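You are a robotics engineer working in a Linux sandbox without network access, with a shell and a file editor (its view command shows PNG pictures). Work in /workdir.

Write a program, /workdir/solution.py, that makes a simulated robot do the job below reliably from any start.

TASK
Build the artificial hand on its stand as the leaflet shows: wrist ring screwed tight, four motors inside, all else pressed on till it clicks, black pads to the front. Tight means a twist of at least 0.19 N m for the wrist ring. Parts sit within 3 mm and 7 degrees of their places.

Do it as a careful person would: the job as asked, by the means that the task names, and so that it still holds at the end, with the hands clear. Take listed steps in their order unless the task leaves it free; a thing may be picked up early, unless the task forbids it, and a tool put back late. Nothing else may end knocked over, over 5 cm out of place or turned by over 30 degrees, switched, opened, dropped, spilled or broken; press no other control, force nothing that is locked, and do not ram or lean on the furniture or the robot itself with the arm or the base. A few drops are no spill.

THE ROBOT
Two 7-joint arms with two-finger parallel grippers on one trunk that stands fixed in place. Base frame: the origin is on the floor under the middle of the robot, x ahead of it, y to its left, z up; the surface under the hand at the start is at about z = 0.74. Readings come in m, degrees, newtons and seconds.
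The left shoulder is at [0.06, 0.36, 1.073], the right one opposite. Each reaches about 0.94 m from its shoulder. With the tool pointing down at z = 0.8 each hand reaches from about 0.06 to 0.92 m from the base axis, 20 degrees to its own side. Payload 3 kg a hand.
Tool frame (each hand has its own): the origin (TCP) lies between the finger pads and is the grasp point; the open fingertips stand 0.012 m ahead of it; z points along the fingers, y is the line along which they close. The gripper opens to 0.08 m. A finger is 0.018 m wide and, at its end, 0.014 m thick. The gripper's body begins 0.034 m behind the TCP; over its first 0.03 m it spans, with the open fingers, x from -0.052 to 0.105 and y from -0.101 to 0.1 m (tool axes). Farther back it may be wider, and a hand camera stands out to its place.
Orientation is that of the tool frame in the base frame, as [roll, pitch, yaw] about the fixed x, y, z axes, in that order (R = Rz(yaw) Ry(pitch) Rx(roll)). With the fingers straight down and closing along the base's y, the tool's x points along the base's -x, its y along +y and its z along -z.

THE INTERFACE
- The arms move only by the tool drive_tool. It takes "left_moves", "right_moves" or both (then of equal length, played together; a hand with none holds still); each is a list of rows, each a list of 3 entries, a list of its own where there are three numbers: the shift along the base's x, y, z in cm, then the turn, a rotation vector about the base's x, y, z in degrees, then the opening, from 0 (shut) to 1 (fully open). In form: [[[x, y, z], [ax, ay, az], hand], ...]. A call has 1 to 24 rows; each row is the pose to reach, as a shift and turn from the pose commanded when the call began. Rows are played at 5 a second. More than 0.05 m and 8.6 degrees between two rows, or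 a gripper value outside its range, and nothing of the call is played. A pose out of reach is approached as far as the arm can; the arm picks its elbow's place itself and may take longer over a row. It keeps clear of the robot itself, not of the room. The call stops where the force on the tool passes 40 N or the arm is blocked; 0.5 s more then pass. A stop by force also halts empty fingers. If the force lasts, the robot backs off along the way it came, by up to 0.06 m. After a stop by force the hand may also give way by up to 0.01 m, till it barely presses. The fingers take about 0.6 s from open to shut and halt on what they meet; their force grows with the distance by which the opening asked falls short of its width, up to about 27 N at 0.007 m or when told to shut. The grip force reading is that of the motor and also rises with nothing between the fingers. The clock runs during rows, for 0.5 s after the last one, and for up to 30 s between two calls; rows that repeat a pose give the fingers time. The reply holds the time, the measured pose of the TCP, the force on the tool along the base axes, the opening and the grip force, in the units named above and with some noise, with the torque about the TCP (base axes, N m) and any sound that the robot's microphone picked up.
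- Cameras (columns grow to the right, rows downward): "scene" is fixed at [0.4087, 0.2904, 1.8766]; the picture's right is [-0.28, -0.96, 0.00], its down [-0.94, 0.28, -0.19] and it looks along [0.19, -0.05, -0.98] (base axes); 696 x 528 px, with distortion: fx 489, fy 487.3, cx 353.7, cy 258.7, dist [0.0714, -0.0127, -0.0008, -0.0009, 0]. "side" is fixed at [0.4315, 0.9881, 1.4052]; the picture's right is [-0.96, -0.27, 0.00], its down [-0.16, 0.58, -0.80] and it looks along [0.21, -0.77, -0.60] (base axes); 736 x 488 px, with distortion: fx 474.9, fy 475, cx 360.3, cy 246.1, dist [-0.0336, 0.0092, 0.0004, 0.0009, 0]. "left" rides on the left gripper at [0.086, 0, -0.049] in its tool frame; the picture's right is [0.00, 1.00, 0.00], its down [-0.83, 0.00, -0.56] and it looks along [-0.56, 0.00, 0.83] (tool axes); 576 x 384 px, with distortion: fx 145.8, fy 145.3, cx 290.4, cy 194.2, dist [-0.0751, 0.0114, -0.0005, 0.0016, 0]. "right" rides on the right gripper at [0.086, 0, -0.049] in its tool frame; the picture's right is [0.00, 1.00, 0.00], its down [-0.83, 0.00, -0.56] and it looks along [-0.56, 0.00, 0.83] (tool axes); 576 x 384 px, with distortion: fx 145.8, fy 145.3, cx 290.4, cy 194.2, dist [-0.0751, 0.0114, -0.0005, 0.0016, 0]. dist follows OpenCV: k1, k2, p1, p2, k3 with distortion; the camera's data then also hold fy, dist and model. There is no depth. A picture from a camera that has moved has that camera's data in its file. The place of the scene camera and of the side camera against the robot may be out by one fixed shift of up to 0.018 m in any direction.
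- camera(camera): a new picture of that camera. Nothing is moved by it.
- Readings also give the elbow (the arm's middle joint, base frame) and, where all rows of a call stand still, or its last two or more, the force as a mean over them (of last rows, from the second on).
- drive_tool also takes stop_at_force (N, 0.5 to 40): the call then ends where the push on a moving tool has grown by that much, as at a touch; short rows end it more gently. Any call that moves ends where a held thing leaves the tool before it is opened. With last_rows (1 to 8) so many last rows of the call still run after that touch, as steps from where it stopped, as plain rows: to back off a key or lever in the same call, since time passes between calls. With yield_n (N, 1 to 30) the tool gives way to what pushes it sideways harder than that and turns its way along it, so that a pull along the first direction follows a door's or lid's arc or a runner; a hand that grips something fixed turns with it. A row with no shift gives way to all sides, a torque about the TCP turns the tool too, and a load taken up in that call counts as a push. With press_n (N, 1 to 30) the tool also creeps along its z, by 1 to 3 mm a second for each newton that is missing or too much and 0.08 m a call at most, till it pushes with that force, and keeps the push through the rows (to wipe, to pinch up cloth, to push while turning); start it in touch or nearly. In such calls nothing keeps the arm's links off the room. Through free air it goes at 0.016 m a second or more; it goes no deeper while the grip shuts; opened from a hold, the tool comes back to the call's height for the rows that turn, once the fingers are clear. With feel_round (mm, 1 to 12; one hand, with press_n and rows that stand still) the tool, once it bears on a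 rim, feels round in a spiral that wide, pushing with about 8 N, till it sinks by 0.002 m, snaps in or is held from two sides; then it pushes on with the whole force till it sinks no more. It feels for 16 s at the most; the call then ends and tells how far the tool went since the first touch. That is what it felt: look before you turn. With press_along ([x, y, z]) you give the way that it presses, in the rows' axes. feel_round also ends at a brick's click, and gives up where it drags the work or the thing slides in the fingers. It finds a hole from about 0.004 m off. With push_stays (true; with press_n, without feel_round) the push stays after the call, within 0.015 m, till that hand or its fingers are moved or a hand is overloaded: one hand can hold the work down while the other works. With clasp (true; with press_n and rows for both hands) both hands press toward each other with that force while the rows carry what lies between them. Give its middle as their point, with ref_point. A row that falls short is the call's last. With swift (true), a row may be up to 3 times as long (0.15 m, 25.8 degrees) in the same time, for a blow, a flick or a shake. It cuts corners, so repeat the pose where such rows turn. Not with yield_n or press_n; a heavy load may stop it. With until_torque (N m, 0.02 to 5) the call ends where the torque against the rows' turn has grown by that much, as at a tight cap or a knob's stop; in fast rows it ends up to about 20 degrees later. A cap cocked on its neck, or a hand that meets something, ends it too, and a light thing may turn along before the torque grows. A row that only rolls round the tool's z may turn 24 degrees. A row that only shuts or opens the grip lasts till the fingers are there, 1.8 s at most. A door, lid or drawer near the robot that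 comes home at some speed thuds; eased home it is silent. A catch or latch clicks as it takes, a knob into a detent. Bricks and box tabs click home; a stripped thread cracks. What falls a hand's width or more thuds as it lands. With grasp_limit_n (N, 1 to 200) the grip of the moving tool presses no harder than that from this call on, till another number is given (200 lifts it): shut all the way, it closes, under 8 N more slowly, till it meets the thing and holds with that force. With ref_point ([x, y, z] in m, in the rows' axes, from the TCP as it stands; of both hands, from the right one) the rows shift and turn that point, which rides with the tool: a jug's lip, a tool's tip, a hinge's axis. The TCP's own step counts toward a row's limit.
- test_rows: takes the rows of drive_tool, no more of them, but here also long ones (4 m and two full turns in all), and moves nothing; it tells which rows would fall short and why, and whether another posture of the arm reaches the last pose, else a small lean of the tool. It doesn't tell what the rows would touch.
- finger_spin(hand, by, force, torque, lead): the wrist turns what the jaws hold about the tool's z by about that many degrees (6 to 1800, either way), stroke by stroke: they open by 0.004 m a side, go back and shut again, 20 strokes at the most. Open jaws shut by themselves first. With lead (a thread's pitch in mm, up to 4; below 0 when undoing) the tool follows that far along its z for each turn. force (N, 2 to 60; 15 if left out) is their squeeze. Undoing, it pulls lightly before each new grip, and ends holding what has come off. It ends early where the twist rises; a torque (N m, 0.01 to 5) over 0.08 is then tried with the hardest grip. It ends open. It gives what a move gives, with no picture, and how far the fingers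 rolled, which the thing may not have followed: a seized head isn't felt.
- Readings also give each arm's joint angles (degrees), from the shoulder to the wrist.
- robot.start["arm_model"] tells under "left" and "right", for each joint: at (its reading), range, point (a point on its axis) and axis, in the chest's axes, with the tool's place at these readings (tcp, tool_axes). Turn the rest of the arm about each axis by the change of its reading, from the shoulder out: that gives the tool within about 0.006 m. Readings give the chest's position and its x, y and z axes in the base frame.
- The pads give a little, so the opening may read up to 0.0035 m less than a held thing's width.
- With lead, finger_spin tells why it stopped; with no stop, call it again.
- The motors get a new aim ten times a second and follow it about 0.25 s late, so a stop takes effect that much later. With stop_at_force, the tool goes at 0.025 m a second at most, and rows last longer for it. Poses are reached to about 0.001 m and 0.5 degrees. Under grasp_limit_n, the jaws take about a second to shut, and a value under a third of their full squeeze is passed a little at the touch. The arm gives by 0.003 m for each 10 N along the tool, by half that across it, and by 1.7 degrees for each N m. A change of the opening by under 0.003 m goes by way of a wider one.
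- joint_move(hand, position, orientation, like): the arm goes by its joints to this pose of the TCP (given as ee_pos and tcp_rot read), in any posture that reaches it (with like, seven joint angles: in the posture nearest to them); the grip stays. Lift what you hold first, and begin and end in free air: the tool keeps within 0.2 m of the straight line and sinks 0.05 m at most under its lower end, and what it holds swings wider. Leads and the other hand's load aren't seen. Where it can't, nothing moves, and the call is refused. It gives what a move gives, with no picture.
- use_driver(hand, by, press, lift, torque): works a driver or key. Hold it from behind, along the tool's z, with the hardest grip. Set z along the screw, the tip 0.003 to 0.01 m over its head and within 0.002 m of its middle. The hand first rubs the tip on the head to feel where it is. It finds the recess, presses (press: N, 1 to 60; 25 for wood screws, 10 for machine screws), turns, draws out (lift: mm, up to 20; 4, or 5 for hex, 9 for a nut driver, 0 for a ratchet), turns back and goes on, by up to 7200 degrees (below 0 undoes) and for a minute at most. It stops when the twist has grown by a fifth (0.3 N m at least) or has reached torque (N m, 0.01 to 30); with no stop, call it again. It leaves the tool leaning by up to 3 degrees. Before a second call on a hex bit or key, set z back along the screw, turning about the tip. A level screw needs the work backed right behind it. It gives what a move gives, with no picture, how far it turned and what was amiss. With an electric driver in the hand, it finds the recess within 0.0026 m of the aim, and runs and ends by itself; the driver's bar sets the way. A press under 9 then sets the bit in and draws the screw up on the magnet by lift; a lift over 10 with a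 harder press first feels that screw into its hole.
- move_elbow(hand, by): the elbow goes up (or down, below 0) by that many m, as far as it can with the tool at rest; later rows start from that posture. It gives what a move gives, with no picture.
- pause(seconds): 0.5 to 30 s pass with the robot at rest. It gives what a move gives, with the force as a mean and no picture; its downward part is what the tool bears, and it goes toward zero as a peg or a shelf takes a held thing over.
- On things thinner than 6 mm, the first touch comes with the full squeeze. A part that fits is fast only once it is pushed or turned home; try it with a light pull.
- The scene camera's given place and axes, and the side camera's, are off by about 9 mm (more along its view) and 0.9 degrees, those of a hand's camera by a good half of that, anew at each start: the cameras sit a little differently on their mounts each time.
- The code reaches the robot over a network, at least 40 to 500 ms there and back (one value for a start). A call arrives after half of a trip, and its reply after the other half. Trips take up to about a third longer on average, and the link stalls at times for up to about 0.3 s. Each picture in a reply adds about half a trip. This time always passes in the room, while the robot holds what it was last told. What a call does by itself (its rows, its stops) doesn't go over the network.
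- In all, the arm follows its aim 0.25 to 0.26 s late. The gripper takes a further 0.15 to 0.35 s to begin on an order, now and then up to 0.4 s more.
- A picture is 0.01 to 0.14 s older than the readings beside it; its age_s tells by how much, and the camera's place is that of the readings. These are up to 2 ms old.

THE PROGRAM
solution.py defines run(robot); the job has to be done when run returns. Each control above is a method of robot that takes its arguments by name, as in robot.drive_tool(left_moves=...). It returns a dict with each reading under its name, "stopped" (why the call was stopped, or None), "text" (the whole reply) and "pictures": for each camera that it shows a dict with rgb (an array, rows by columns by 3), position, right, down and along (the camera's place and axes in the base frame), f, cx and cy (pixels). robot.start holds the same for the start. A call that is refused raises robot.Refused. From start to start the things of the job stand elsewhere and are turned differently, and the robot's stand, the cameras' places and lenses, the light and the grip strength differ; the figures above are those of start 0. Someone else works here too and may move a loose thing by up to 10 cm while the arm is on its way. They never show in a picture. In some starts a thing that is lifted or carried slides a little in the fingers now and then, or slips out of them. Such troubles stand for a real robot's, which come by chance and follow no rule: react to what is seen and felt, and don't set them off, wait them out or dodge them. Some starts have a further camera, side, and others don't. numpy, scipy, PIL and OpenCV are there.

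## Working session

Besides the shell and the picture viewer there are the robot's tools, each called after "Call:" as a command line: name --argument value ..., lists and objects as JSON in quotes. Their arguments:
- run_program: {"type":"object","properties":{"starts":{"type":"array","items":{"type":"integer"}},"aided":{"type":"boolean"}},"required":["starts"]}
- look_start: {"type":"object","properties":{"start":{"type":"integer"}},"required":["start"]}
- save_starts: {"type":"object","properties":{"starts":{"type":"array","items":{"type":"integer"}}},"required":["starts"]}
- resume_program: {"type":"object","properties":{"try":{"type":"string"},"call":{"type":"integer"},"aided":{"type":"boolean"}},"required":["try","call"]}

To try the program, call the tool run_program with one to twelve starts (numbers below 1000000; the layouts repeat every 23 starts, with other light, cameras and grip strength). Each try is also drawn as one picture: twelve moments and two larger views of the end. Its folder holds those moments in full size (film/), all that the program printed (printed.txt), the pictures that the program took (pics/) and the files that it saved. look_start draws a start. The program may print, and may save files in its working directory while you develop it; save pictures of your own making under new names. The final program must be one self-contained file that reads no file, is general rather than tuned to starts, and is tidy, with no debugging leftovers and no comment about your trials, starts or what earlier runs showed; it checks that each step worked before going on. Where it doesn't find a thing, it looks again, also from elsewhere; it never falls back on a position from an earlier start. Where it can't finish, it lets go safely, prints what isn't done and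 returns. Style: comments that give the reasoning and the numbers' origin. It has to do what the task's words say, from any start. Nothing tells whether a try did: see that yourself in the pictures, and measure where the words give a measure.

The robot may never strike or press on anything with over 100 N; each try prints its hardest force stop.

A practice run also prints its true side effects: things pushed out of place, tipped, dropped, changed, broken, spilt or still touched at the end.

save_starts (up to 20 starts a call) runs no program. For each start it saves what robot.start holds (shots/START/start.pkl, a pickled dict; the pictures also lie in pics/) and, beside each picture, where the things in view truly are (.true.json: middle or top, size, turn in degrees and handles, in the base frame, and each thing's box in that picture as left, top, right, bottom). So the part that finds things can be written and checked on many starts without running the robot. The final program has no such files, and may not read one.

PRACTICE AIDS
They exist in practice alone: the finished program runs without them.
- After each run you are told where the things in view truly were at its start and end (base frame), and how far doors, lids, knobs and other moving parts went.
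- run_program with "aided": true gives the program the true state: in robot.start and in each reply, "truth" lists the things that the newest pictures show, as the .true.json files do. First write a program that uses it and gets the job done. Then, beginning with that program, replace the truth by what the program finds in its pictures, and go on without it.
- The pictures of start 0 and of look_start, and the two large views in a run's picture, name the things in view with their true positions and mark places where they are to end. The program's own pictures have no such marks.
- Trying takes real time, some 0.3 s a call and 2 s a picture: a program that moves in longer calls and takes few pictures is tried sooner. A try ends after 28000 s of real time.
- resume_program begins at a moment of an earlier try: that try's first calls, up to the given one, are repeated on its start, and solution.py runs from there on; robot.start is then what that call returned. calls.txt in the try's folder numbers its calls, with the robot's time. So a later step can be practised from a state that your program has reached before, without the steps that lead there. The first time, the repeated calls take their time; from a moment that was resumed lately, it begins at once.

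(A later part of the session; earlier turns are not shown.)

```bash
cd /workdir; cat src/00_head.py src/10_geometry.py src/20_arm.py; ls dev; cat dev/tr.sh; cat dev/calls.py; cat dev/dropper.py
```

```text
"""Builds the artificial hand on its stand, in the order of the leaflet.

Lengths are in metres and angles in degrees, but shapes are written in millimetres.
"""
import functools
import itertools

import cv2
import numpy as np
from scipy import ndimage
from scipy.optimize import least_squares
from scipy.spatial import ConvexHull
from scipy.spatial.transform import Rotation

TABLE = 0.74  # height of the table top, from the robot's description
MM = 1e-3
# ------------------------------------------------------------------------------------------
# Frames. A pose is a 4 x 4 matrix; most helpers also take stacks of them.
# ------------------------------------------------------------------------------------------

def rotation(vector):
    """Rotation matrices of rotation vectors given in radians."""
    vector = np.array(vector, float)
    return Rotation.from_rotvec(vector.reshape(-1, 3)).as_matrix().reshape(vector.shape + (3,))


def rotation_vector(matrix):
    matrix = np.array(matrix, float)
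    return Rotation.from_matrix(matrix.reshape(-1, 3, 3)).as_rotvec().reshape(matrix.shape[:-1])


def frame(turn=np.eye(3), place=(0, 0, 0)):
    turn, place = np.asarray(turn, float), np.asarray(place, float)
    pose = np.zeros(np.broadcast_shapes(turn.shape[:-2], place.shape[:-1]) + (4, 4))
    pose[..., :3, :3], pose[..., :3, 3], pose[..., 3, 3] = turn, place, 1
    return pose


def about(axis, degrees):
    """Pose that turns about the axis 'x', 'y' or 'z'."""
    return frame(rotation(np.radians(degrees)[..., None] * np.eye(3)['xyz'.index(axis)]))


def shift(x, y, z):
    return frame(place=(x, y, z))


def offset(x, y, z):
    """Pose that shifts by millimetres."""
    return shift(x * MM, y * MM, z * MM)


def nudge(step):
    """Pose of a small step: a shift and a rotation vector."""
    return frame(rotation(step[3:]), step[:3])


def inverse(pose):
    return np.linalg.inv(pose)


def carry(pose, points):
    """Points given in a frame, seen from outside it."""
    return points @ np.swapaxes(pose[..., :3, :3], -1, -2) + pose[..., None, :3, 3]


def unit(vectors):
    return vectors / np.maximum(np.linalg.norm(vectors, axis=-1, keepdims=True), 1e-12)


def square_up(matrix):
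    """The rotation nearest to a matrix of rounded axes."""
    u, _, vt = np.linalg.svd(matrix)
    return u @ vt


def wrap(degrees):
    return (degrees + 180) % 360 - 180


def angle_between(a, b):
    return np.degrees(np.linalg.norm(rotation_vector(np.swapaxes(a, -1, -2)[..., :3, :3] @ b[..., :3, :3]), axis=-1))


def distance(a, b):
    return np.linalg.norm(a[..., :3, 3] - b[..., :3, 3], axis=-1)


def raised(pose, height):
    return shift(0, 0, height) @ pose


DOWN = about('y', 180)  # fingers straight down, closing along the base's y


def tool_pose(place, heading, tilt=0):
    """Tool pointing down; its camera looks towards `heading`, and `tilt` leans the fingers that way."""
    return shift(*place) @ about('z', heading) @ about('y', -tilt) @ DOWN


def lean_of(tools):
    """Degrees from straight down."""
    return np.degrees(np.arccos(np.clip(-tools[..., 2, 2], -1, 1)))


def lean_and_heading(pose):
    """Splits a tool's orientation into its lean from straight down (a rotation vector) and its heading."""
    z = pose[..., :3, 2]
    axis = np.stack([z[..., 1], -z[..., 0], 0 * z[..., 0]], -1)
    lean = unit(axis) * np.arccos(np.clip(-z[..., 2:], -1, 1))
    upright = rotation(-lean) @ pose[..., :3, :3]
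    return lean, np.degrees(np.arctan2(-upright[..., 1, 0], -upright[..., 0, 0]))


def blend(a, b, turn=None, step=0.04, count=1):
    """Tool poses from a (left out) to b, near enough to each other to be rows of a move.

    The heading changes by `turn`, which may be the long way round; else by the least amount.
    """
    (lean_a, heading_a), (lean_b, heading_b) = lean_and_heading(a), lean_and_heading(b)
    if turn is None:
        turn = wrap(heading_b - heading_a)
    angle = np.hypot(turn, np.degrees(np.linalg.norm(lean_b - lean_a)))
    count = max(count, int(np.ceil(max(distance(a, b) / step, angle / 7.5))))  # rows may turn 8.6 degrees
    t = np.arange(1, count + 1)[:, None] / count
    poses = frame(rotation(lean_a + t * (lean_b - lean_a))) @ about('z', heading_a + t[:, 0] * turn) @ DOWN
    poses[:, :3, 3] = a[:3, 3] + t * (b - a)[:3, 3]
    return poses
# ------------------------------------------------------------------------------------------
# The arms
# ------------------------------------------------------------------------------------------

WIDEST = 0.08  # opening of the gripper


class Trouble(Exception):
    """A step didn't go as meant. The job looks again and tries once more."""


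class Link:
    """Passes calls to the robot and keeps the newest readings, and the last sound."""

    def __init__(self, robot):
        self.robot = robot
        self.readings = robot.start
        self.sound = None

    def call(self, name, **arguments):
        try:
            reply = getattr(self.robot, name)(**arguments)
        except self.robot.Refused as refusal:
            raise Trouble(f'{name} was refused: {refusal}')
        if 'left_ee_pos' in reply:
            self.readings = reply
        self.sound = reply.get('heard') or self.sound
        return reply


class Arm:
    """One arm: its readings, its kinematics and its moves."""

    def __init__(self, link, side):
        self.link, self.side = link, side
        start = link.robot.start
        model = start['arm_model'][side]
        chest = frame(square_up(np.array(start['chest axes']).T), start['chest position'])
        self.zero = np.radians(model['at'])
        self.limits = np.radians(model['range'])
        self.points = carry(chest, np.array(model['point']))
        self.axes = unit(np.array(model['axis']) @ chest[:3, :3].T)
        self.tool = chest @ frame(square_up(np.array(model['tool_axes']).T), model['tcp'])
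        self.shoulder = self.points[0]
        self.opening = WIDEST  # what the fingers were last told

    def read(self, name):
        return self.link.readings[f'{self.side}_{name}']

    @property
    def pose(self):
        return frame(Rotation.from_euler('xyz', self.read('tcp_rot'), degrees=True).as_matrix(), self.read('ee_pos'))

    @property
    def joints(self):
        return np.radians(self.read('joint angles'))

    @property
    def width(self):
        return self.read('width')

    @property
    def push(self):
        """The force with which the hand bears down."""
        return self.link.readings.get(f'{self.side}_mean force', self.read('ft_force'))[2]

    @property
    def wound(self):
        """Whether the shoulder or the wrist has flipped over, after which the joints soon run out."""
        return np.abs(self.joints[[0, 2, 4]]).max() > np.radians(95)

    @property
    def stuck(self):
        """Whether a joint other than the elbow is at its end."""
        return np.delete(np.abs(self.limits - self.joints[:, None]), 3, 0).min() < np.radians(2)

    def chain(self, joints):
        """For each row of joint angles: the tool's pose, and a point and the axis of every joint."""
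        pose, points, axes = frame(place=np.zeros((len(joints), 3))), [], []
        for i in range(7):
            points.append(carry(pose, self.points[i:i + 1])[:, 0])
            axes.append(pose[:, :3, :3] @ self.axes[i])
            turn = rotation((joints[:, i] - self.zero[i])[:, None] * self.axes[i])
            pose = pose @ frame(turn, self.points[i] - turn @ self.points[i])
        return pose @ self.tool, np.stack(points, 1), np.stack(axes, 1)

    def stretch(self, goals):
        """Distance from the shoulder to the wrist, which is 0.719 m with the elbow at its stop.

        By the arm model the wrist lies 0.207 m behind the TCP and 0.088 m off the tool's axis.
        """
        span = goals[..., :3, 3] - 0.207 * goals[..., :3, 2] - self.shoulder
        along = (span * goals[..., :3, 2]).sum(-1)
        return np.hypot(along, np.sqrt(np.maximum((span ** 2).sum(-1) - along ** 2, 0)) - 0.088)

    def solve(self, goals, tolerance=1 * MM):
        """Joint angles for tool poses, with the elbow up, and which of the poses they reach."""
        def bearing(poses):
            span = poses[..., :3, 3] - 0.2 * poses[..., :3, 2] - self.shoulder
            return np.arctan2(span[..., 1], span[..., 0])

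        def twist(poses):
            return np.radians(lean_and_heading(poses)[1]) - bearing(poses)

        joints = np.tile(self.zero, (len(goals), 1))
        joints[:, 0] += np.sign(self.axes[0, 2]) * (bearing(goals) - bearing(self.tool))
        joints[:, [2, 4]] = 0
        roll = self.zero[6] + np.sign(self.axes[6, 2]) * (twist(goals) - twist(self.tool))
        middle = self.limits[6].mean()
        joints[:, 6] = middle + np.radians(wrap(np.degrees(roll - middle)))
        free = np.array([1, 1, 0, 1, 1, 1, 1])  # the third joint would swing the elbow aside
        margin = np.radians([5, 3, 5, 5, 10, 10, 12])  # the arm's own choice of posture differs a little
        for _ in range(25):
            pose, points, axes = self.chain(joints)
            turn = rotation_vector(goals[:, :3, :3] @ np.swapaxes(pose[:, :3, :3], 1, 2))
            error = np.concatenate([(goals - pose)[:, :3, 3], 0.3 * turn], 1)
            rates = np.concatenate([np.cross(axes, pose[:, None, :3, 3] - points), 0.3 * axes], 2) * free[:, None]
            step = (rates @ np.linalg.solve(np.swapaxes(rates, 1, 2) @ rates + 1e-4 * np.eye(6), error[..., None]))[..., 0]
            step /= np.maximum(1, np.abs(step).max(1, keepdims=True) / 0.35)
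            joints = np.clip(joints + step, self.limits[:, 0] + margin, self.limits[:, 1] - margin)
        return joints, np.linalg.norm(error, axis=1) < tolerance

    def turn_to(self, goal):
        """The change of heading that leads to a pose without winding the last joint past its stop."""
        turn = wrap(lean_and_heading(goal)[1] - lean_and_heading(self.pose)[1])
        roll = np.sign(self.axes[6, 2]) * np.degrees(self.solve(goal[None])[0][0, 6] - self.joints[6])
        return turn + 360 * round((roll - turn) / 360)

    def rows(self, poses):
        """Rows counted from the measured pose, which takes out the arm's steady error of about 1 mm."""
        now = self.pose
        turns = np.degrees(rotation_vector(poses[:, :3, :3] @ now[:3, :3].T))
        return [[(100 * (pose - now)[:3, 3]).tolist(), turn.tolist(), self.opening / WIDEST]
                for pose, turn in zip(poses, turns)]

    def play(self, poses, settle=0, **options):
        """Goes through the poses and rests `settle` rows at the last. Returns the last reply."""
        poses = np.concatenate([poses] + [poses[-1:]] * settle)
        for part in np.array_split(poses, -(-len(poses) // 22)):  # 22 rows turn less than 180 degrees
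            reply = self.link.call('drive_tool', **{f'{self.side}_moves': self.rows(part)}, **options)
            if reply['stopped']:
                break
        return reply

    def go(self, goal, step=0.04, settle=0, **options):
        return self.play(blend(self.pose, goal, step=step), settle, **options)

    def stay(self, count=1, **options):
        rows = [[[0, 0, 0], [0, 0, 0], self.opening / WIDEST]] * count
        return self.link.call('drive_tool', **{f'{self.side}_moves': rows}, **options)

    def set_fingers(self, opening):
        self.opening = min(opening, WIDEST)
        return self.stay()
__pycache__
bench.py
build.py
cache
cache_old
cal.pkl
cal.py
calls.py
col.pkl
data.py
det.log
det.py
dropper.py
drops.py
ed.py
ex.py
fails.txt
fit2.py
fitall.py
fitshape.py
geo.py
held.pkl
held.py
k1.log
k2.log
k3.log
k4.log
kin.py
lib.py
load.py
models.py
mon.log
rec.py
replay.py
run.py
sheet.py
show.py
slides.py
sol.py
survey.py
t.py
t2.py
tr.sh
x0left.npy
x0right.npy
x3left.npy
x3right.npy
#!/bin/bash
sed -e 's/ose now lies on the row.s line, as far along as the tool got/TOUCH/; s/the left tool went since the first touch/went/; s/the right tool went since the first touch/went/; s/; the commanded pose is now the measured one//; s/stop_at_force/sf/; s/ None//g; s/ \[\]//g; s/      \. drive//; s/est-true/E/g; s/  */ /g' /workdir/runs/$1*/trace.txt | cut -c1-200
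"calls.py tag from to name: readings and the truth of the named thing per call"
from data import *
path=sorted(glob.glob(f'/workdir/runs/{sys.argv[1]}*'))[0]; L=log(path); rd=L[0][2]; h='left'
for i,(n,k,r) in enumerate(L[:int(sys.argv[3])+1]):
    if 'left_ee_pos' in r: rd=r
    h=k.get('hand') or k.get('camera') or ('left' if 'left_moves' in k else 'right')
    if i<int(sys.argv[2]) or h not in('left','right'): continue
    T=frame(Rotation.from_euler('xyz', rd[h+'_tcp_rot'], degrees=True).as_matrix(), rd[h+'_ee_pos'])
    ts=[t for t in r.get('truth') or [] if sys.argv[4] in t['name']]; t=min(ts,key=lambda t:np.linalg.norm(t['centre']-T[:3,3]),default=None)
    print(i,'%.1f'%rd['time'],n[:5],h[0],len(k.get(h+'_moves',[])),{a:b for a,b in k.items() if 'moves' not in a and 'along' not in a and a!='camera'} or '',(T[:3,3]*1e3).round(1),'%.0f/%.0f'%(lean_and_heading(T)[1],lean_of(T)),'w %.1f g %.0f'%(rd[h+'_width']*1e3,rd[h+'_gripper_force']),'F',rd[h+'_ft_force'],r.get('heard',''),(str(r.get('stopped'))[:70] if r.get('stopped') else ''),[(x,str(r[x])[:150]) for x in r if 'reach' in x] or '',t and (t['centre'],t['yaw'],t['tilt'],carry(inverse(T),np.array([t['centre']]))[0].round(4)*1e3))
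# dev only: lets go of parts in mid-carry, to exercise the recovery
_D={'rng':None,'row':None,'seen':{}}
_P={'palm':0.85,'knuckle bar':0.6,'wrist ring':0.4,'battery':0.5,'thumb link':0.5,'thumb tip':0.5,'motor':0.25,'finger link':0.25,'fingertip':0.25}
_follow=Worker.follow
def _dropping(s,arm,goal,settle):
    if _D['rng'] is None: _D['rng']=np.random.default_rng(int(s.link.robot.start['pictures']['left']['rgb'].sum()))
    m=s.move; rng=_D['rng']
    if m and id(m.thing) not in _D['seen'] and (m.thing.kind.name,s.done) not in _D['seen']:
        _D['seen'][m.thing.kind.name,s.done]=1
        if rng.random()<_P[m.thing.kind.name]:
            poses=s.planner.room().route(arm,goal,carry(m.held,m.thing.shape.wire(5*MM)))
            i=int(rng.integers(0,len(poses)+1)); poses=np.concatenate([poses]+[poses[-1:]]*6)[:i+6]
            if len(poses)>22: arm.play(poses[:-22]); poses=poses[-22:]; i=16
            rows=arm.rows(poses)
            for r in rows[max(i-1,0):i+3]: r[2]=min((m.width+0.014)/WIDEST,1)
            s.link.call('drive_tool',**{arm.side+'_moves':rows}); arm.stay()
            tr('DROP',m.thing.kind.name,'at',poses[i][:3,3].round(3),[(t['centre'],t['yaw'],t['tilt']) for t in sorted(_S['truth'],key=lambda t:np.linalg.norm(t['centre']-poses[i][:3,3])) if _TN.get(t['name'],t['name'])==m.thing.kind.name and t['centre'][2]<0.8][:1])
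            return s.check()
    _follow(s,arm,goal,settle)
Worker.follow=_dropping
```

```bash
cd /workdir; cat src/60_planning.py
```

```text
# ------------------------------------------------------------------------------------------
# Planning. Everything is treated as solid down to the table, so that where the hand fits, it
# can also come and go straight from above.
# ------------------------------------------------------------------------------------------

# Margins in mm round the fingers and round the rest of the hand, and what it costs to have no more.
GRADES = ((1, 1, 5), (2, 2, 2), (4, 4, 0.7), (4, 12, 0))
FULL_STRETCH = 0.716
STEEPEST = 61  # the tool's lean, beyond which the wrist comes near the table
HEADROOM = 15 * MM  # over what the hand passes; a part may slide down a little on the way
BACK = shift(0, 0, -0.045)  # along the tool's axis, far enough to get the fingers out from under a part's overhang
NEIGHBOURHOOD = 0.16  # the gripper's body is 0.2 m wide; a part farther off than this isn't in its way
NO_WAY_ON = 40  # the cost of setting a part down where its next move can't start from
# Where no square grip is to be had, the hand comes askew, and the closing fingers turn and tip the part into line.
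SKEWS = list(itertools.product((0, -15, 15, -30, 30, -40, 40), (0, -8, 8, -14, 14, -24, 24, -36, 36)))[1:]


def askew(tools, turn, tip):
    """Tool poses turned about the vertical and tipped about their own x, both through the TCP."""
    return frame((about('z', turn) @ tools @ about('x', tip))[..., :3, :3], tools[..., :3, 3])


class Room:
    """The heights of all that the hand must keep clear of."""

    def __init__(self, floor, things):
        self.maps = {0: height_map(floor, things)}

    def widened(self, margin):
        """The map with everything wider by `margin` mm; squares and crosses by turns come close to a disc."""
        known = max(key for key in self.maps if key <= margin)
        heights = self.maps[known]
        for step in range(known, margin):
            heights = cv2.dilate(heights, cv2.getStructuringElement((cv2.MORPH_RECT, cv2.MORPH_CROSS)[step % 2], (3, 3)))
        self.maps[margin] = heights
        return heights

    def coarse(self):
        return cv2.dilate(self.widened(12)[::8, ::8].copy(), cv2.getStructuringElement(cv2.MORPH_ELLIPSE, (13, 13)))

    def lift(self, tools, points, margin):
        """By how much each tool pose is too low for points that ride with it."""
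        points = carry(tools.astype(np.float32), points.astype(np.float32))
        return (look_up(self.widened(margin), points) - points[..., 2]).max(-1)

    def bumps(self, thing, poses):
        """Whether a part would run into something in other poses. What it seems to touch already doesn't count."""
        lifts = self.lift(np.concatenate([thing.pose[None], poses]), thing.kind.skin[0], 1)
        return lifts[1:] > max(lifts[0], 0) + 2 * MM

    def forearm_lift(self, arm, joints):
        """The same for the forearm and the wrist, which are about 60 mm in radius."""
        _, points, axes = arm.chain(joints)
        spine = points[:, 3, None] + np.linspace(0.3, 1, 7)[:, None] * (points[:, 5] - points[:, 3])[:, None]
        spine = np.concatenate([spine, points[:, 6, None], points[:, 5, None] + [[-0.04], [0.04]] * axes[:, 5, None]], 1)
        return (look_up(self.coarse, spine) + 0.06 - spine[..., 2]).max(1)

    def rate(self, tools, widths, spans):
        """The cost of gripping or letting go at each tool pose (endless: no room), and how wide to open."""
        costs, openings, alive = np.full(len(tools), np.inf), np.zeros(len(tools)), np.arange(len(tools))
        for fingers, body, cost in GRADES:
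            # Fingers that lean sideways need more room to come down past the part.
            opening = np.minimum(spans + 2 * (fingers + 2) * MM + 0.05 * np.abs(tools[:, 2, 1]), WIDEST)
            for gap in (opening, widths):
                alive = alive[self.lift(tools[alive], finger_points(gap[alive]), fingers) < -2 * MM]
            alive = alive[self.lift(tools[alive], BODY, body) < -(2 + body / 2) * MM]
            costs[alive], openings[alive] = cost, opening[alive]
        return costs, openings

    def admits(self, tools, openings):
        """Whether the open hand can come straight down to each tool pose."""
        return np.maximum(self.lift(tools, finger_points(openings), 2), self.lift(tools, BODY, 2)) < 0

    def reach_costs(self, arm, tools, rise=0.045):
        """The cost for an arm to work at each tool pose; it must also be able to rise from there."""
        costs = np.full(len(tools), np.inf)
        stretch = np.maximum(arm.stretch(tools), arm.stretch(raised(tools, rise)) - 1 * MM)
        near = np.flatnonzero(stretch < FULL_STRETCH)
        if len(near):
            joints, reached = arm.solve(tools[near])
            reached &= self.forearm_lift(arm, joints) < 0
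            roll = (joints[:, 6] - arm.limits[6].mean()) / np.ptp(arm.limits[6]) * 2
            cost = (np.maximum(stretch[near] - 0.69, 0) / 0.02) ** 2 + 0.3 * roll ** 2 + 2 * roll ** 12
            cost += 2 * (joints[:, 1] < np.radians(8))  # with the upper arm upright, the shoulder may flip over
            costs[near[reached]] = cost[reached]
        return costs

    def route(self, arm, goal, load=None):
        """Tool poses that lead to a goal over everything. `load` are points of the part in the hand.

        A part is carried low and over the table, so that it comes to no harm if it slips out.
        """
        start, turn, routes = arm.pose, arm.turn_to(goal), []
        points = np.vstack([BODY, finger_points(arm.width), finger_points(max(arm.opening, arm.width))]
                           + ([] if load is None else [load]))
        for bow in (0, 0.07, 0.14, 0.21):  # towards the robot, round what is tall or far
            count = len(blend(start, goal, turn, count=int((distance(start, goal) + 2.5 * bow) / 0.035) + 1))
            fine = np.concatenate([start[None], blend(start, goal, turn, count=4 * count)])
            nearest_x = min(start[0, 3], goal[0, 3], 0.55 if load is None else 0.58)
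            fine[:, 0, 3] = np.maximum(fine[:, 0, 3] - bow * np.sin(np.linspace(0, np.pi, len(fine))), nearest_x)
            if load is not None:
                fine[:, 2, 3] = min(start[2, 3], goal[2, 3])
            elif distance(start, goal) > 0.06:  # over any loose part, also one that was moved unseen
                fine[:, 2, 3] = np.maximum(fine[:, 2, 3], TABLE + 0.095)
            needed = fine[:, 2, 3] + np.maximum(self.lift(fine, points, 12) + HEADROOM, 0)
            rows, heights = fine[::4], ndimage.maximum_filter1d(needed, 7)[::4]
            heights[[0, -1]] = np.maximum(heights[[0, -1]], [start[2, 3], goal[2, 3]])
            apart = np.abs(np.arange(count + 1) - np.arange(count + 1)[:, None])
            for _ in range(2):
                heights = np.minimum(np.maximum.accumulate(heights), np.maximum.accumulate(heights[::-1])[::-1])
                rows[:, 2, 3] = heights = (heights - 0.025 * apart).max(1)
                joints, reached = arm.solve(rows, 20 * MM)  # the arm makes up for so much by swinging its elbow
                heights = heights + np.maximum(self.forearm_lift(arm, joints), 0)
            if (reached[2:].all() or reached[-1] and bow > 0.2) and arm.stretch(rows[2:]).max(initial=0) < FULL_STRETCH + 2 * MM:
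                routes.append((count + 200 * rows[:, 2, 3].max(), rows))
                if rows[:, 2, 3].max() < max(start[2, 3], goal[2, 3]) + 0.06:
                    break
        if not routes:
            raise Trouble(f'the {arm.side} arm has no way there')
        rows = min(routes, key=lambda route: route[0])[1]
        # The arm lags behind its aim and would cut the corners, so it is given a row's rest at both.
        up = [blend(start, rows[0], step=0.025), rows[:1]] if distance(start, rows[0]) > 4 * MM else []
        down = [rows[-1:], blend(rows[-1], goal, step=0.025)] if distance(rows[-1], goal) > 1 * MM else []
        return np.concatenate(up + [rows[1:]] + down)


@functools.cache
def landings(kind):
    """The poses in which a part may be set down, the best first.

    With each come the turns that it needs from there to stand, and the cost of each grip on the bare
    table. Where the hand can't tip it all the way, it is let go leaning, and drops onto its foot.
    """
    leans, grips, bare = np.array([12, -12, 24, -24]), kind.grips, Room(FLAT, [])
    poses = np.concatenate([kind.rests, about('x', leans) @ kind.rests[0], about('y', leans) @ kind.rests[0]])
    poses[:, 2, 3] -= carry(poses, kind.shape.corners)[..., 2].min(1)
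    turns = np.r_[0, np.full(len(kind.rests) - 1, 9), np.tile(np.abs(leans) / 30, 2)]
    tools = raised(poses, TABLE)[:, None] @ grips.poses
    costs = np.where(lean_of(tools) < STEEPEST, (lean_of(tools) / 35) ** 2, np.inf)
    for row, poses_of_tool in zip(costs, tools):
        near = np.isfinite(row)
        row[near] += bare.rate(poses_of_tool[near], grips.widths[near], grips.spans[near])[0]
    linked = np.isfinite(costs[:, None] + costs).any(-1)
    for _ in kind.rests:
        turns = np.minimum(turns, np.where(linked, turns + 1, 9).min(1))
    return [(poses[k], turns[k], costs[k]) for k in np.argsort(turns, kind='stable')]


class Move:
    """A part's way from where it is to a goal, in one hand."""

    def __init__(self, thing, arm, grip, twin, goal, openings, cost):
        self.thing, self.arm, self.grip, self.twin, self.goal, self.cost = thing, arm, grip, twin, goal, cost
        self.pick_opening, self.put_opening = openings
        grips = thing.kind.grips
        self.width, self.span = grips.widths[grip], grips.spans[grip]
        self.gripped = self.held = inverse(grips.poses[grip])  # the part in the tool frame, at first and now
        self.skew = (0, 0)

    @property
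    def pick(self):
        return askew(self.thing.pose @ self.twin @ self.thing.kind.grips.poses[self.grip], *self.skew)

    @property
    def put(self):
        return self.goal @ inverse(self.held)


class Shove:
    """A push with shut fingers, from one tool pose to another."""

    def __init__(self, thing, arm, start, end, cost):
        self.thing, self.arm, self.start, self.end, self.cost = thing, arm, start, end, cost


def cheapest(moves, limit=np.inf):
    return min((move for move in moves if move and move.cost < limit), key=lambda move: move.cost, default=None)


class Planner:
    def __init__(self, scene, arms):
        self.scene, self.arms = scene, arms
        self.working = None  # the arm that is out over the table
        self.shunned = []  # spots where setting a part down went wrong
        self.failures = []  # arms and tool poses with which something went wrong in this step

    def room(self, *left_out):
        return Room(self.scene.floor, [thing for thing in self.scene.things if thing not in left_out])

    def work_costs(self, room, tools, rise=0.045):
        """For each arm, the cost of working at tool poses. What is like a failed attempt comes last."""
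        costs = np.array([room.reach_costs(arm, tools, rise) + (lean_of(tools) / 35) ** 2 for arm in self.arms])
        for arm, tool in self.failures * bool(len(tools)):
            costs[self.arms.index(arm)] += 4 * ((distance(tools, tool) < 0.03) & (angle_between(tools, tool) < 25))
        return costs

    def rate(self, room, kind, poses, wanted=True, steepest=STEEPEST, skew=(0, 0), rise=0.045):
        """Costs by arm, pose of the part and grip, and the openings that go with them."""
        tools, slant = askew(poses[:, None] @ kind.grips.poses, *skew), np.radians(np.hypot(*skew))
        spans = kind.grips.spans / np.cos(slant) + 0.02 * np.tan(slant)  # what is between the fingers is 20 mm deep
        near = np.any([arm.stretch(tools) < FULL_STRETCH for arm in self.arms], 0)
        tried = np.nonzero((lean_of(tools) < steepest) & near & wanted)
        space, openings = np.full(near.shape, np.inf), np.zeros(near.shape)
        space[tried], openings[tried] = room.rate(tools[tried], kind.grips.widths[tried[1]], spans[tried[1]])
        free, costs = np.isfinite(space), np.full((len(self.arms),) + near.shape, np.inf)
        costs[:, free] = space[free] + self.work_costs(room, tools[free], rise)
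        return costs, openings

    def picks(self, thing, room, wanted=True, skew=(0, 0)):
        """Costs of picking a thing up. Where the fingers can't come down past it, they must slide in from behind."""
        poses, grips, itself = thing.pose @ thing.kind.twins, thing.kind.grips.poses, Room(FLAT, [thing])
        costs, openings = self.rate(room, thing.kind, poses, wanted, skew=skew)
        twin, grip = np.nonzero(np.isfinite(costs).any(0))
        tools = askew(poses[twin] @ grips[grip], *skew)
        clash = ~itself.admits(tools, openings[twin, grip])
        if not any(skew):
            costs[:, twin[clash], grip[clash]] += 3
            clash[clash] = ~self.way_behind(thing, room, tools[clash], openings[twin, grip][clash])
        else:  # the part needs room to swing, and the higher finger must not slip over its top
            clash |= room.bumps(thing, shift(0, 0, 8 * MM) @ tools @ inverse(grips[grip]))
            clash |= tools[:, 2, 3] + thing.kind.grips.widths[grip] / 2 * np.abs(tools[:, 2, 1]) > thing.top - 4 * MM
        costs[:, twin[clash], grip[clash]] = np.inf
        return costs, openings

    def way_behind(self, thing, room, tools, openings):
        """Whether the hand can come down behind each tool pose and slide in from there."""
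        free = [room.admits(tools @ shift(*share * BACK[:3, 3]), openings) for share in (0.33, 0.67, 1)]
        return np.all(free, 0) & Room(FLAT, [thing]).admits(tools @ BACK, openings)

    def entry(self, thing, tool, opening):
        """The tool pose, in the frame of a gripping one, that the open hand comes straight down to, and rises from."""
        tools, openings = tool[None], np.array([opening])
        if Room(FLAT, [thing]).admits(tools, openings) or not self.way_behind(thing, self.room(thing), tools, openings):
            return np.eye(4)
        return BACK

    def fits(self, kind, place, room):
        """Costs of putting a part into its place, over those next to it.

        The ring is spun about the tool's axis; for the others, 30 degrees of lean still press well.
        """
        rise = max(room.lift(place[None], kind.shape.corners, 12)[0] + HEADROOM, 0.045)
        return self.rate(room, kind, place @ kind.twins, steepest=1 if kind.name == 'wrist ring' else 31, rise=rise)

    def join(self, thing, picks, puts, goals):
        """The cheapest move out of ways to pick a thing up and ways to put it down; None if there is none."""
        change = np.array([0.5 * (arm is not self.working) for arm in self.arms])
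        totals = picks[0].min(1) + puts[0].min(1) + thing.kind.grips.costs + change[:, None]
        arm, grip = np.unravel_index(totals.argmin(), totals.shape)
        if np.isinf(totals[arm, grip]):
            return None
        twin, goal = picks[0][arm, :, grip].argmin(), puts[0][arm, :, grip].argmin()
        return Move(thing, self.arms[arm], grip, thing.kind.twins[twin], goals[goal],
                    (picks[1][twin, grip], puts[1][goal, grip]), totals[arm, grip])

    def direct(self, thing, place):
        room = self.room(thing)
        fits = self.fits(thing.kind, place, room)
        return self.join(thing, self.picks(thing, room, np.isfinite(fits[0]).any((0, 1))), fits, place @ thing.kind.twins)

    def spots(self, thing, room, place, avoided):
        """Free places for a part, well inside the table and clear of the growing hand; the handiest first."""
        cells = grid(10 * CELL, TABLE).reshape(-1, 3)
        space = look_up(room_around(room.widened(0)[::2, ::2] < TABLE + MM), cells) - thing.shape.radius / 1.3
        to_place = np.linalg.norm((cells - place[:3, 3])[:, :2], axis=1)
        costs = to_place + 0.3 * np.linalg.norm((cells - thing.middle)[:, :2], axis=1) + 4 * np.maximum(0.05 - space, 0)
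        costs[(space < 0.012) | (to_place < 0.13) | (look_up(room_around(self.scene.top), cells) < 0.05)] = np.inf
        costs[np.min([arm.stretch(frame(DOWN[:3, :3], cells)) for arm in self.arms], 0) > FULL_STRETCH] = np.inf
        for spot in self.shunned:
            costs += 0.3 * (np.linalg.norm((cells - spot)[:, :2], axis=1) < 0.06)
        for point in avoided:
            costs[np.linalg.norm((cells - point)[:, :2], axis=1) < NEIGHBOURHOOD] = np.inf
        while np.isfinite(costs.min()):
            spot = cells[costs.argmin()]
            costs[np.linalg.norm(cells - spot, axis=1) < 0.035] = np.inf
            yield spot

    def staging(self, thing, place, later, avoided=(), picks=None):
        """A move that sets a part down where it can go to its place from, or can at least be stood up.

        `later` are the things that will be in the way when its turn comes, `avoided` points to keep away from.
        """
        kind, room, then = thing.kind, self.room(thing), Room(self.scene.floor, later)
        picks = picks or self.picks(thing, room)
        fits, best = self.fits(kind, place, then)[0].min(1), None
        for rest, turns, rest_costs in landings(kind):
            # Of the grips that suit both the part as it is and this way of resting, the best few for each arm.
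            costs = picks[0].min(1) + kind.grips.costs + rest_costs
            wanted = (np.isfinite(costs) & (costs <= np.sort(costs)[:, 11:12])).any(0)
            if turns < 1:
                settled, ways_on = kind.rests[0], fits
            else:
                settled, ways_on = rest, np.min([[costs + 5 * fewer] for _, fewer, costs in landings(kind) if fewer < turns], 0)
            good = 0
            for spot in itertools.islice(self.spots(thing, room, place, avoided), 40 * wanted.any()):
                turned = shift(*spot) @ ANY_TURN
                puts = self.rate(room, kind, turned @ rest, wanted)
                if np.isinf(picks[0].min(1) + puts[0].min(1)).all():
                    continue
                onward = self.rate(then, kind, turned @ settled, np.isfinite(ways_on).any(0))[0]
                onward = np.minimum((onward + (ways_on + kind.grips.costs)[:, None]).min((0, 2)), NO_WAY_ON)
                if kind.twins is ANY_TURN and turns < 1:
                    onward[:] = onward.min()
                move = self.join(thing, picks, (puts[0] + onward[:, None] + 5 * turns, puts[1]), turned @ rest)
                best = move if best is None or move.cost < best.cost - 0.3 else best
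                good += move.cost < NO_WAY_ON
                if good == 4:
                    break
            if best and (good or turns < 1):
                break
        return best

    def skewed_staging(self, thing, place, later, avoided=()):
        """The same with the hand askew, by as little as leaves it a fair margin. Tipping a part is riskier than turning it."""
        room, moves = self.room(thing), []
        for turn, tip in SKEWS:
            picks = self.picks(thing, room, skew=(turn, tip))
            moves.append(((picks[0].min(1) + thing.kind.grips.costs).min() + np.hypot(turn / 3, tip) / 6, picks, (turn, tip)))
        for cost, picks, skew in sorted(moves, key=lambda move: move[0]):
            move = self.staging(thing, place, later, avoided, picks) if np.isfinite(cost) else None
            if move:
                move.skew = skew
                return move
        return None

    def shove(self, thing, place):
        """For a part that can't be gripped: a push towards a free spot, or to where it can be; None if there is none.

        A part that no grip suits as it lies is pushed at its top and towards its foot, to tip it over.
        """
        room, itself, kind, shoves = self.room(thing), Room(FLAT, [thing]), thing.kind, []
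        spot = next(self.spots(thing, room, place, ()), place[:3, 3])
        tipping = max(landings(kind), key=lambda landing: (landing[0] @ kind.twins)[:, 2, :3].dot(thing.pose[2, :3]).max())[1] > 8
        points, fingers, inside = carry(thing.pose, thing.shape.wire(5 * MM)), finger_points(0), room_around(self.scene.top)
        turns = np.array([tool_pose((0, 0, 0), heading, tilt) for heading in range(0, 360, 30) for tilt in (0, 20, 40, 55)])
        length = np.clip(thing.shape.radius, 0.03, 0.045)
        for way in about('z', np.arange(0, 360, 20))[:, :3, 0]:
            stages = frame(place=np.linspace(0.2, 1, 5)[:, None] * length * way) @ thing.pose
            moved = Thing(kind, stages[-1])
            if room.bumps(thing, stages).any() or look_up(inside, moved.middle) < 0.05:
                continue
            # The fingertips start 8 mm behind the part, as low as they may go all the way.
            behind = thing.middle + way * (((points - thing.middle) @ way).min() - 8 * MM)
            starts = frame(turns[:, :3, :3], behind - way * (carry(turns, fingers[fingers[:, 2] > -9 * MM]) @ way).max(1, keepdims=True))
            paths = frame(place=np.linspace(0, length + 8 * MM, 6)[:, None] * way) @ starts[:, None]
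            lifts = np.maximum(room.lift(paths, fingers, 2) + 3 * MM, room.lift(paths, BODY, 4) + 5 * MM).max(1)
            lifts = np.maximum(lifts, np.maximum(itself.lift(starts, np.vstack([fingers, BODY]), 2), itself.lift(paths, BODY, 2).max(1)))
            overlaps = thing.top - carry(starts, fingers)[..., 2].min(1) - lifts
            paths[..., 2, 3] += (lifts + tipping * np.maximum(overlaps - 7 * MM, 0))[:, None]
            costs = np.maximum(self.work_costs(room, paths[:, 0]), self.work_costs(room, paths[:, -1]))
            costs += np.where(overlaps > 5 * MM, 0.02 / np.abs(overlaps), np.inf)
            arm, k = np.unravel_index(costs.argmin(), costs.shape)
            if np.isfinite(costs[arm, k]):
                prospect = 10 * way @ thing.pose[:3, 2] if tipping else (
                    min(self.picks(moved, room)[0].min(), 15) - 4 * way @ unit(spot - thing.middle))
                shoves.append(Shove(thing, self.arms[arm], paths[k, 0], paths[k, -1], costs[arm, k] + prospect))
        return cheapest(shoves)

    def viewpoints(self, point, count, back, height):
        """Arms and tool poses from which the hand cameras see a point from different sides.

        The camera is `back` from it, or farther where the arms fall short, and at least `height` above it.
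        """
        room, views = self.room(), []
        headings, tilts, farther = np.array([(heading, *way) for heading in range(0, 360, 20)
                                             for way in ((0, 0), (20, 0), (20, 0.06), (35, 0.12))]).T
        tools = np.array([tool_pose(point + [0, 0, height], heading, tilt) for heading, tilt in zip(headings, tilts)])
        tools[:, :3, 3] -= tools[:, :3, :3] @ [0.086, 0, -0.049]  # the camera's place
        tools[:, :3, 3] -= (back + farther)[:, None] * about('z', headings)[:, :3, 0]
        lifts = np.maximum(room.lift(tools, np.vstack([BODY, finger_points(WIDEST)]), 12) + HEADROOM, 0)
        tools[:, 2, 3] += lifts
        costs = np.array([room.reach_costs(arm, tools) + 25 * lifts + 60 * farther + (arm is not self.working) for arm in self.arms])
        for _ in range(count):
            arm, k = np.unravel_index(costs.argmin(), costs.shape)
            if np.isfinite(costs[arm, k]):
                views.append((self.arms[arm] is not self.working, self.arms[arm].solve(tools[k:k + 1])[0][0, 6], self.arms[arm], tools[k]))
                costs += 8 * np.maximum(1 - np.abs(wrap(headings - headings[k])) * count / 360, 0)
                costs[:, k] = np.inf
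        return [view[2:] for view in sorted(views, key=lambda view: view[:2])]
```

```bash
cd /workdir; cat src/45_kinds.py src/55_scene.py
```

```text
# ------------------------------------------------------------------------------------------
# The kinds of parts
# ------------------------------------------------------------------------------------------

def resting_poses(shape):
    """The ways in which a shape can rest on a level plane with its middle over the origin, upright first."""
    centre = shape.skin(3 * MM)[0].mean(0)
    faces = ConvexHull(shape.corners).equations
    heights = -(faces[:, :3] @ centre + faces[:, 3])
    downs = [np.array([0, 0, -1.])]
    for face, height in sorted(zip(faces, heights), key=lambda pair: pair[1]):
        # Steady is a face on which a tilt of 16 degrees to any side leaves the centre higher.
        tilts = rotation(np.radians(16) * unit(np.cross(face[:3], np.array(list(itertools.product((-1.1, 0, 1), repeat=3))))))
        steady = ((shape.corners - centre) @ (tilts @ face[:3]).T).max(0).min() > height - 1e-5
        if steady and max(face[:3] @ down for down in downs) < np.cos(np.radians(25)):
            downs.append(face[:3])
    poses = []
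    for down in downs:
        axis = np.cross(down, [0, 0, -1]) + [1e-9, 0, 0]
        pose = frame(rotation(unit(axis) * np.arccos(np.clip(-down[2], -1, 1)))) @ shift(*-shape.middle)
        poses.append(raised(pose, -carry(pose, shape.corners)[:, 2].min()))
    return np.array(poses)


class Grips:
    """The ways to hold a part: tool poses in its frame, the widths between the pads, and what each costs.

    A hold gives a point between two opposite faces, how the closing line lies, the width in mm, and
    an extra cost if it is one for want of better.
    The hand may come from any side round the closing line, and take the point more or less deep.
    """

    def __init__(self, shape, holds):
        pad = np.array([(x, 0, z) for x in range(-8, 9, 2) for z in np.arange(-8.5, 12, 2)]) * MM
        approaches = np.array([about('y', angle) @ about('z', flip) @ DOWN @ offset(0, 0, -depth)
                               for angle in (-5, 5, *range(0, 360, 10)) for flip in (0, 180) for depth in range(0, 16, 3)])
        skin, rows = np.vstack([shape.skin(shape.radius / 9)[0], shape.corners]), []
        centre_of_mass = shape.pieces[0].mean(0)
        for centre, closing, width, *extra in holds:
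            hand = Shape(finger_pieces((width + 2) * MM) + [('robot', block(-90, -31, 22, 101, x=10))])
            for pose in offset(*centre) @ closing @ approaches:
                sides = [shape.depth_inside(carry(pose, pad + [0, side * (width / 2 - 1.5) * MM, 0])) > 0 for side in (-1, 1)]
                contact = (sides[0] & sides[1]).mean()
                points = carry(inverse(pose), skin)
                if contact > 0.08 and hand.depth_inside(points).max() < 0:
                    passed = points[(np.abs(points[:, 0]) < 11 * MM) & (points[:, 2] < 13 * MM), 1]
                    # Off the part's axis its weight, or the pressing, would turn it between the pads.
                    lever = np.linalg.norm((pose[:3, 3] - centre_of_mass)[:2])
                    rows.append((pose, width * MM, max(width * MM, 2 * np.abs(passed).max()),
                                 0.4 / contact + (lever / (15 * MM)) ** 2 + sum(extra)))
        self.poses, self.widths, self.spans, self.costs = map(np.array, zip(*rows))


class Kind:
    """`twins` are the turns that leave a part looking, and fitting, the same."""

    def __init__(self, name, shape, holds=(), count=1, twins=np.eye(4)[None], rests=None):
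        self.name, self.shape, self.holds, self.count, self.twins = name, shape, holds, count, twins
        self.rests = resting_poses(shape) if rests is None else rests
        self.spacing = np.clip(shape.radius / 7, 2.5 * MM, 7 * MM)
        self.skin = shape.skin(self.spacing)
        self.colour = shape.materials[1 if shape.materials[0] == 'mirror' else 0]

    def grips(self):
        return Grips(self.shape, self.holds)


def round_rests(shape):
    """A round part stands, lies or stands on its head."""
    poses = about('x', np.array([0, 90, 180])) @ shift(*-shape.middle)
    return np.array([raised(pose, -carry(pose, shape.corners)[:, 2].min()) for pose in poses])


ANY_TURN = about('z', np.arange(0, 360, 15))
FRONT, SIDES, ENDS = np.eye(4), about('z', 90), about('x', 90)  # closing along the part's y, x or z
KINDS = {kind.name: kind for kind in (
    Kind('stand', STAND, rests=np.eye(4)[None]),
    Kind('palm', PALM, [((0, 8.55, 45), FRONT, 53.5)] + [((x, -1.4, 60), FRONT, 33.6) for x in (-25, 0, 25)]
         + [((x, -1.4, 52), FRONT, 33.6) for x in (-31, 31)]
         + [((0, y, 44), SIDES, 39.4) for y in (26, 29)] + [((0, 0, 37.4), ENDS, 74.8)]),
    Kind('knuckle bar', BAR, [((x, -1.35, 9.5), FRONT, 32.5) for x in (-21, 0, 21)]
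         + [((0, y, 33), SIDES, 69.6, 8) for y in (-3, 3)]),  # by its outer pegs, should it lie on its back
    Kind('wrist ring', RING, [((0, 0, 9.5), SIDES, 44)], twins=ANY_TURN, rests=round_rests(RING)[:2]),
    Kind('battery', BATTERY, [((0, y, z), SIDES, 32) for y, z in ((0, 22), (0, 38), (-3, 38), (3, 38))]
         + [((0, 0, 32), FRONT, 12.8)],
         twins=about('z', np.array([0, 180]))),
    Kind('thumb link', THUMB_LINK, [((5, -0.55, 20), FRONT, 21.7), ((9, -0.55, 27), FRONT, 21.7),
                                    ((12, 0, 39), FRONT, 8.8), ((5.5, 0, 21.5), about('y', 27.6) @ SIDES, 18.2)]),
    Kind('thumb tip', THUMB_TIP, [((0, -2, 21), about('x', 5), 22.4), ((0, -0.5, 19), SIDES, 20.2)]),
    Kind('motor', MOTOR, [((0, 0, z), SIDES, 12) for z in (10, 30)], 4, ANY_TURN, round_rests(MOTOR)),
    Kind('finger link', LINK, [((0, -0.8, 27), FRONT, 19.6), ((0, 0, 27), SIDES, 18)], 4),
    Kind('fingertip', TIP, [((0, -2.4, 25), about('x', 9), 19), ((0, -1.5, 24), SIDES, 17.7)], 4))}


class Thing:
    """A part, or the stand. `views` are the pictures that show it where it is now."""

    def __init__(self, kind, pose, views=()):
        self.kind, self.shape, self.pose, self.views = kind, kind.shape, pose, list(views)
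        self.built = False
        self.doubtful = False
        self.cleared = False  # it is known to be out of the building's way

    @property
    def middle(self):
        return carry(self.pose, self.shape.middle[None])[0]

    @property
    def loose(self):
        return bool(self.kind.holds) and not self.built

    @property
    def upright(self):
        return self.pose[2, 2] > np.cos(np.radians(10))

    @property
    def foot(self):
        return carry(self.pose, self.shape.corners)[:, 2].min()

    @property
    def top(self):
        return carry(self.pose, self.shape.corners)[:, 2].max()


class Step:
    """A part's place in the palm's frame, and how far it goes in or on, both in mm."""

    def __init__(self, name, place, depth):
        self.kind, self.place, self.depth = KINDS[name], offset(*place), depth * MM


PALM_ON_STAND = offset(0, 0, 56)  # on the post, 36 mm high, and the tight ring


def leaflet_steps(row):
    """The leaflet's order. It leaves the order within four like parts free; `row` gives that."""
    return ([Step('wrist ring', (0, 0, -20), 38), Step('palm', (0, 0, 0), 18)]
            + [Step('motor', (ROW[k], 0, 53), 22) for k in row]
            + [Step('knuckle bar', (0, 0, 75), 12), Step('battery', (0, 26, 37.5), 18),
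               Step('thumb link', (58.4, -3.1, 32.5), 10), Step('thumb tip', (70.4, -3.1, 66), 10)]
            + [Step('finger link', (ROW[k], 0, 75 + KNUCKLES[k]), 10) for k in row]
            + [Step('fingertip', (ROW[k], 0, 115 + KNUCKLES[k]), 10) for k in row])
def find_leaflet(points, bare):
    """The leaflet is the one tall thing: a leaning plane full of features, over a strip that hides the table."""
    points = points[(points[:, 2] > TABLE + 0.03) & (look_up(room_around(~bare), points) < 0.12)]
    best, random = [], np.random.default_rng(0)
    for _ in range(600 * (len(points) >= 3)):
        a, b, c = random.choice(points, 3, replace=False)
        normal = unit(np.cross(b - a, c - a))
        on_plane = points[np.abs((points - a) @ normal) < 4 * MM]
        if 0.25 < abs(normal[2]) < 0.75 and len(on_plane) > len(best):
            best = on_plane
    if len(best) < 20:
        raise Trouble('the leaflet was not found')
    middle = np.median(best, 0)
    normal = np.linalg.svd(best - best.mean(0))[2][2]
    normal *= np.sign(normal[2])
    lean = normal[2] / np.hypot(*normal[:2])  # how far it goes back for each metre of height
    pose = shift(*best.mean(0)[:2], TABLE) @ about('z', np.degrees(np.arctan2(-normal[1], -normal[0])))
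    pose = pose @ shift(-lean * (best[:, 2].mean() - TABLE), 0, 0)
    along = carry(inverse(pose), middle[None])[0, 1] + np.arange(0, 0.45, CELL)[:, None] * [-1, 1]
    ends = [line[np.argmax(look_up(bare, carry(pose, np.c_[0 * line + 0.012, line, 0 * line])) | (line == line[-1]))]
            for line in along.T]
    height = 300  # mm; its top is out of the hand cameras' sight, and the scene camera shows it lower
    corners = [(x, y / MM + np.sign(y) * 4, z) for y in ends for x, z in ((-3, 0), (lean * height - 3, height), (250, 0))]
    return Thing(Kind('leaflet', Shape([('any', corners)]), rests=np.eye(4)[None]), pose)


@functools.lru_cache(maxsize=100)
def roof(shape, pose_bytes):
    """The heights of a thing's top in cells of 1 mm, and the window of the map that they fill."""
    pose = np.frombuffer(pose_bytes).reshape(4, 4)
    corners = (carry(pose, shape.corners)[:, :2] - ORIGIN) / MM
    first, last = np.clip([corners.min(0), corners.max(0) + 1], [[0], [1]], [EXTENT / MM - 1, EXTENT / MM]).astype(int)
    x, y = np.meshgrid(*(start + (np.arange(a, b) + 0.5) * MM for start, a, b in zip(ORIGIN, first, last)), indexing='ij')
    far = 100  # rays from this high are as good as parallel
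    eye, ground = (carry(inverse(pose), points) for points in (
        np.array([[x.mean(), y.mean(), TABLE + far]]), np.stack([x, y, 0 * x + TABLE], -1).reshape(-1, 3)))
    heights = TABLE + far * (1 - np.minimum(shape.cast(eye[0], ground - eye)[1], 1))
    return (slice(first[0], last[0]), slice(first[1], last[1])), heights.reshape(x.shape)


def height_map(floor, things):
    heights = cv2.resize(floor, None, fx=CELL / MM, fy=CELL / MM, interpolation=cv2.INTER_NEAREST)
    for thing in things:
        window, top = roof(thing.shape, thing.pose.tobytes())
        heights[window] = np.maximum(heights[window], top)
    return heights


class Scene:
    """What is known of the table: its maps, and the things on it."""

    def __init__(self):
        self.things = []
        self.floor = FLAT
        self.beyond = self.top = None  # maps of what lies beyond the table's top, and of that top

    def of_kind(self, name):
        return [thing for thing in self.things if thing.kind.name == name]

    @property
    def loose(self):
        return [thing for thing in self.things if thing.loose]

    def others(self, thing):
        return [other for other in self.things if other is not thing]

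    def missing(self):
        lacking = {kind: kind.count - len(self.of_kind(name)) for name, kind in KINDS.items()}
        return {kind: count for kind, count in lacking.items() if count}

    def evidence(self, views, left_out=None):
        items = [Evidence(view) for view in views]
        for item in items:
            item.set_background(self.beyond)
            for thing in self.others(left_out):
                item.account_for(thing)
        return items

    def take_stock(self, cameras, views):
        """Calibrates the cameras, maps the table and finds the things, all from one round of pictures."""
        points = calibrate_on_features(cameras, views)
        for camera in cameras:
            learn_table_colour(camera, [view for view in views if view.camera is camera])
        bare = chart_bare_table([Evidence(view) for view in views])[0]
        # Where a disc wider than the stand fits without showing the table, there is floor or furniture.
        self.beyond = room_around(room_around(~bare) <= 0.066) < 0.07
        self.things = [find_leaflet(points, bare)]
        self.search(views)
        self.calibrate(cameras)
        self.things = [thing for thing in self.things if not (thing.doubtful and thing.kind.holds)]
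        self.chart_floor(self.search(views))

    def calibrate(self, cameras):
        things = [thing for thing in self.things if thing.views]
        calibrate_on_things(cameras, things)
        for thing in things:
            settle(thing, self.others(thing))

    def chart_floor(self, evidence):
        """Maps the low clutter. Racks are 12 mm high, and their pegs 21 mm."""
        bare, shown = chart_bare_table(evidence)
        apart = room_around(height_map(FLAT, self.things)[::2, ::2] < TABLE + MM) > 4 * MM
        shown &= apart
        bare = bare[tuple(ndimage.distance_transform_edt(~shown, return_distances=False, return_indices=True))]
        bare = room_around(room_around(~bare) <= 6 * MM) > 6 * MM  # thinner marks are shadows
        labels = ndimage.label(bare)[0]
        table = cv2.convexHull(np.argwhere(labels == np.bincount(labels[labels > 0]).argmax())[:, ::-1].astype(np.int32))
        self.top = cv2.fillConvexPoly(np.zeros(bare.shape, np.uint8), table, 1).astype(bool)
        labels = ndimage.label(~bare & (room_around(self.top) > 8 * MM))[0]
        # A patch at the foot of a part is its shadow, unless it is half as large as a rack (80 square cm).
        shadows = (np.bincount(labels.ravel()) * CELL ** 2 < 40e-4) & np.isin(np.arange(labels.max() + 1), labels[~apart])
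        clutter = (labels > 0) & ~shadows[labels]
        self.floor = (FLAT + 12 * MM * clutter + 9 * MM * (room_around(clutter) > 15 * MM)).astype(np.float32)

    def search(self, views):
        """Looks in fresh pictures for whatever is missing; large things first, as they could hold small ones."""
        evidence = self.evidence(views)
        for _, kinds in itertools.groupby(KINDS.values(), lambda kind: kind.colour):
            wanted = {kind: self.missing().get(kind, 0) for kind in kinds}
            if any(wanted.values()):
                found = find_things(evidence, wanted, self.things, ~self.beyond)
                kept = [thing for thing in self.things if not any(displaces(other, thing) for other in found)]
                displaced, self.things = len(kept) < len(self.things), kept + found
                if displaced:
                    return self.search(views)
        return evidence

    def face_stand(self, stand):
        """The stand is round but for its peg and its label, so its front is where the label's outline fits."""
        poses = stand.pose @ about('z', np.arange(0, 360, 4))
        stand.pose = max((fit_outline(Shape([LABEL]), pose, stand.views, self.things, (0,) * 6, (2,)) for pose in poses),
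                         key=lambda result: result[1])[0]
        stand.doubtful = False
        settle(stand, self.others(stand))

    def drop_moved(self, views):
        """Forgets the loose parts in whose place a picture shows the bare table, and returns them."""
        evidence, moved = self.evidence(views), []
        for thing in self.loose:
            results = [item.gain(thing.kind, thing.pose[None], afresh=True)[:, 0] for item in evidence]
            if any(gain / (area + 40) < -0.35 for gain, area in results):
                self.things.remove(thing)
                moved.append(thing)
        return moved
```

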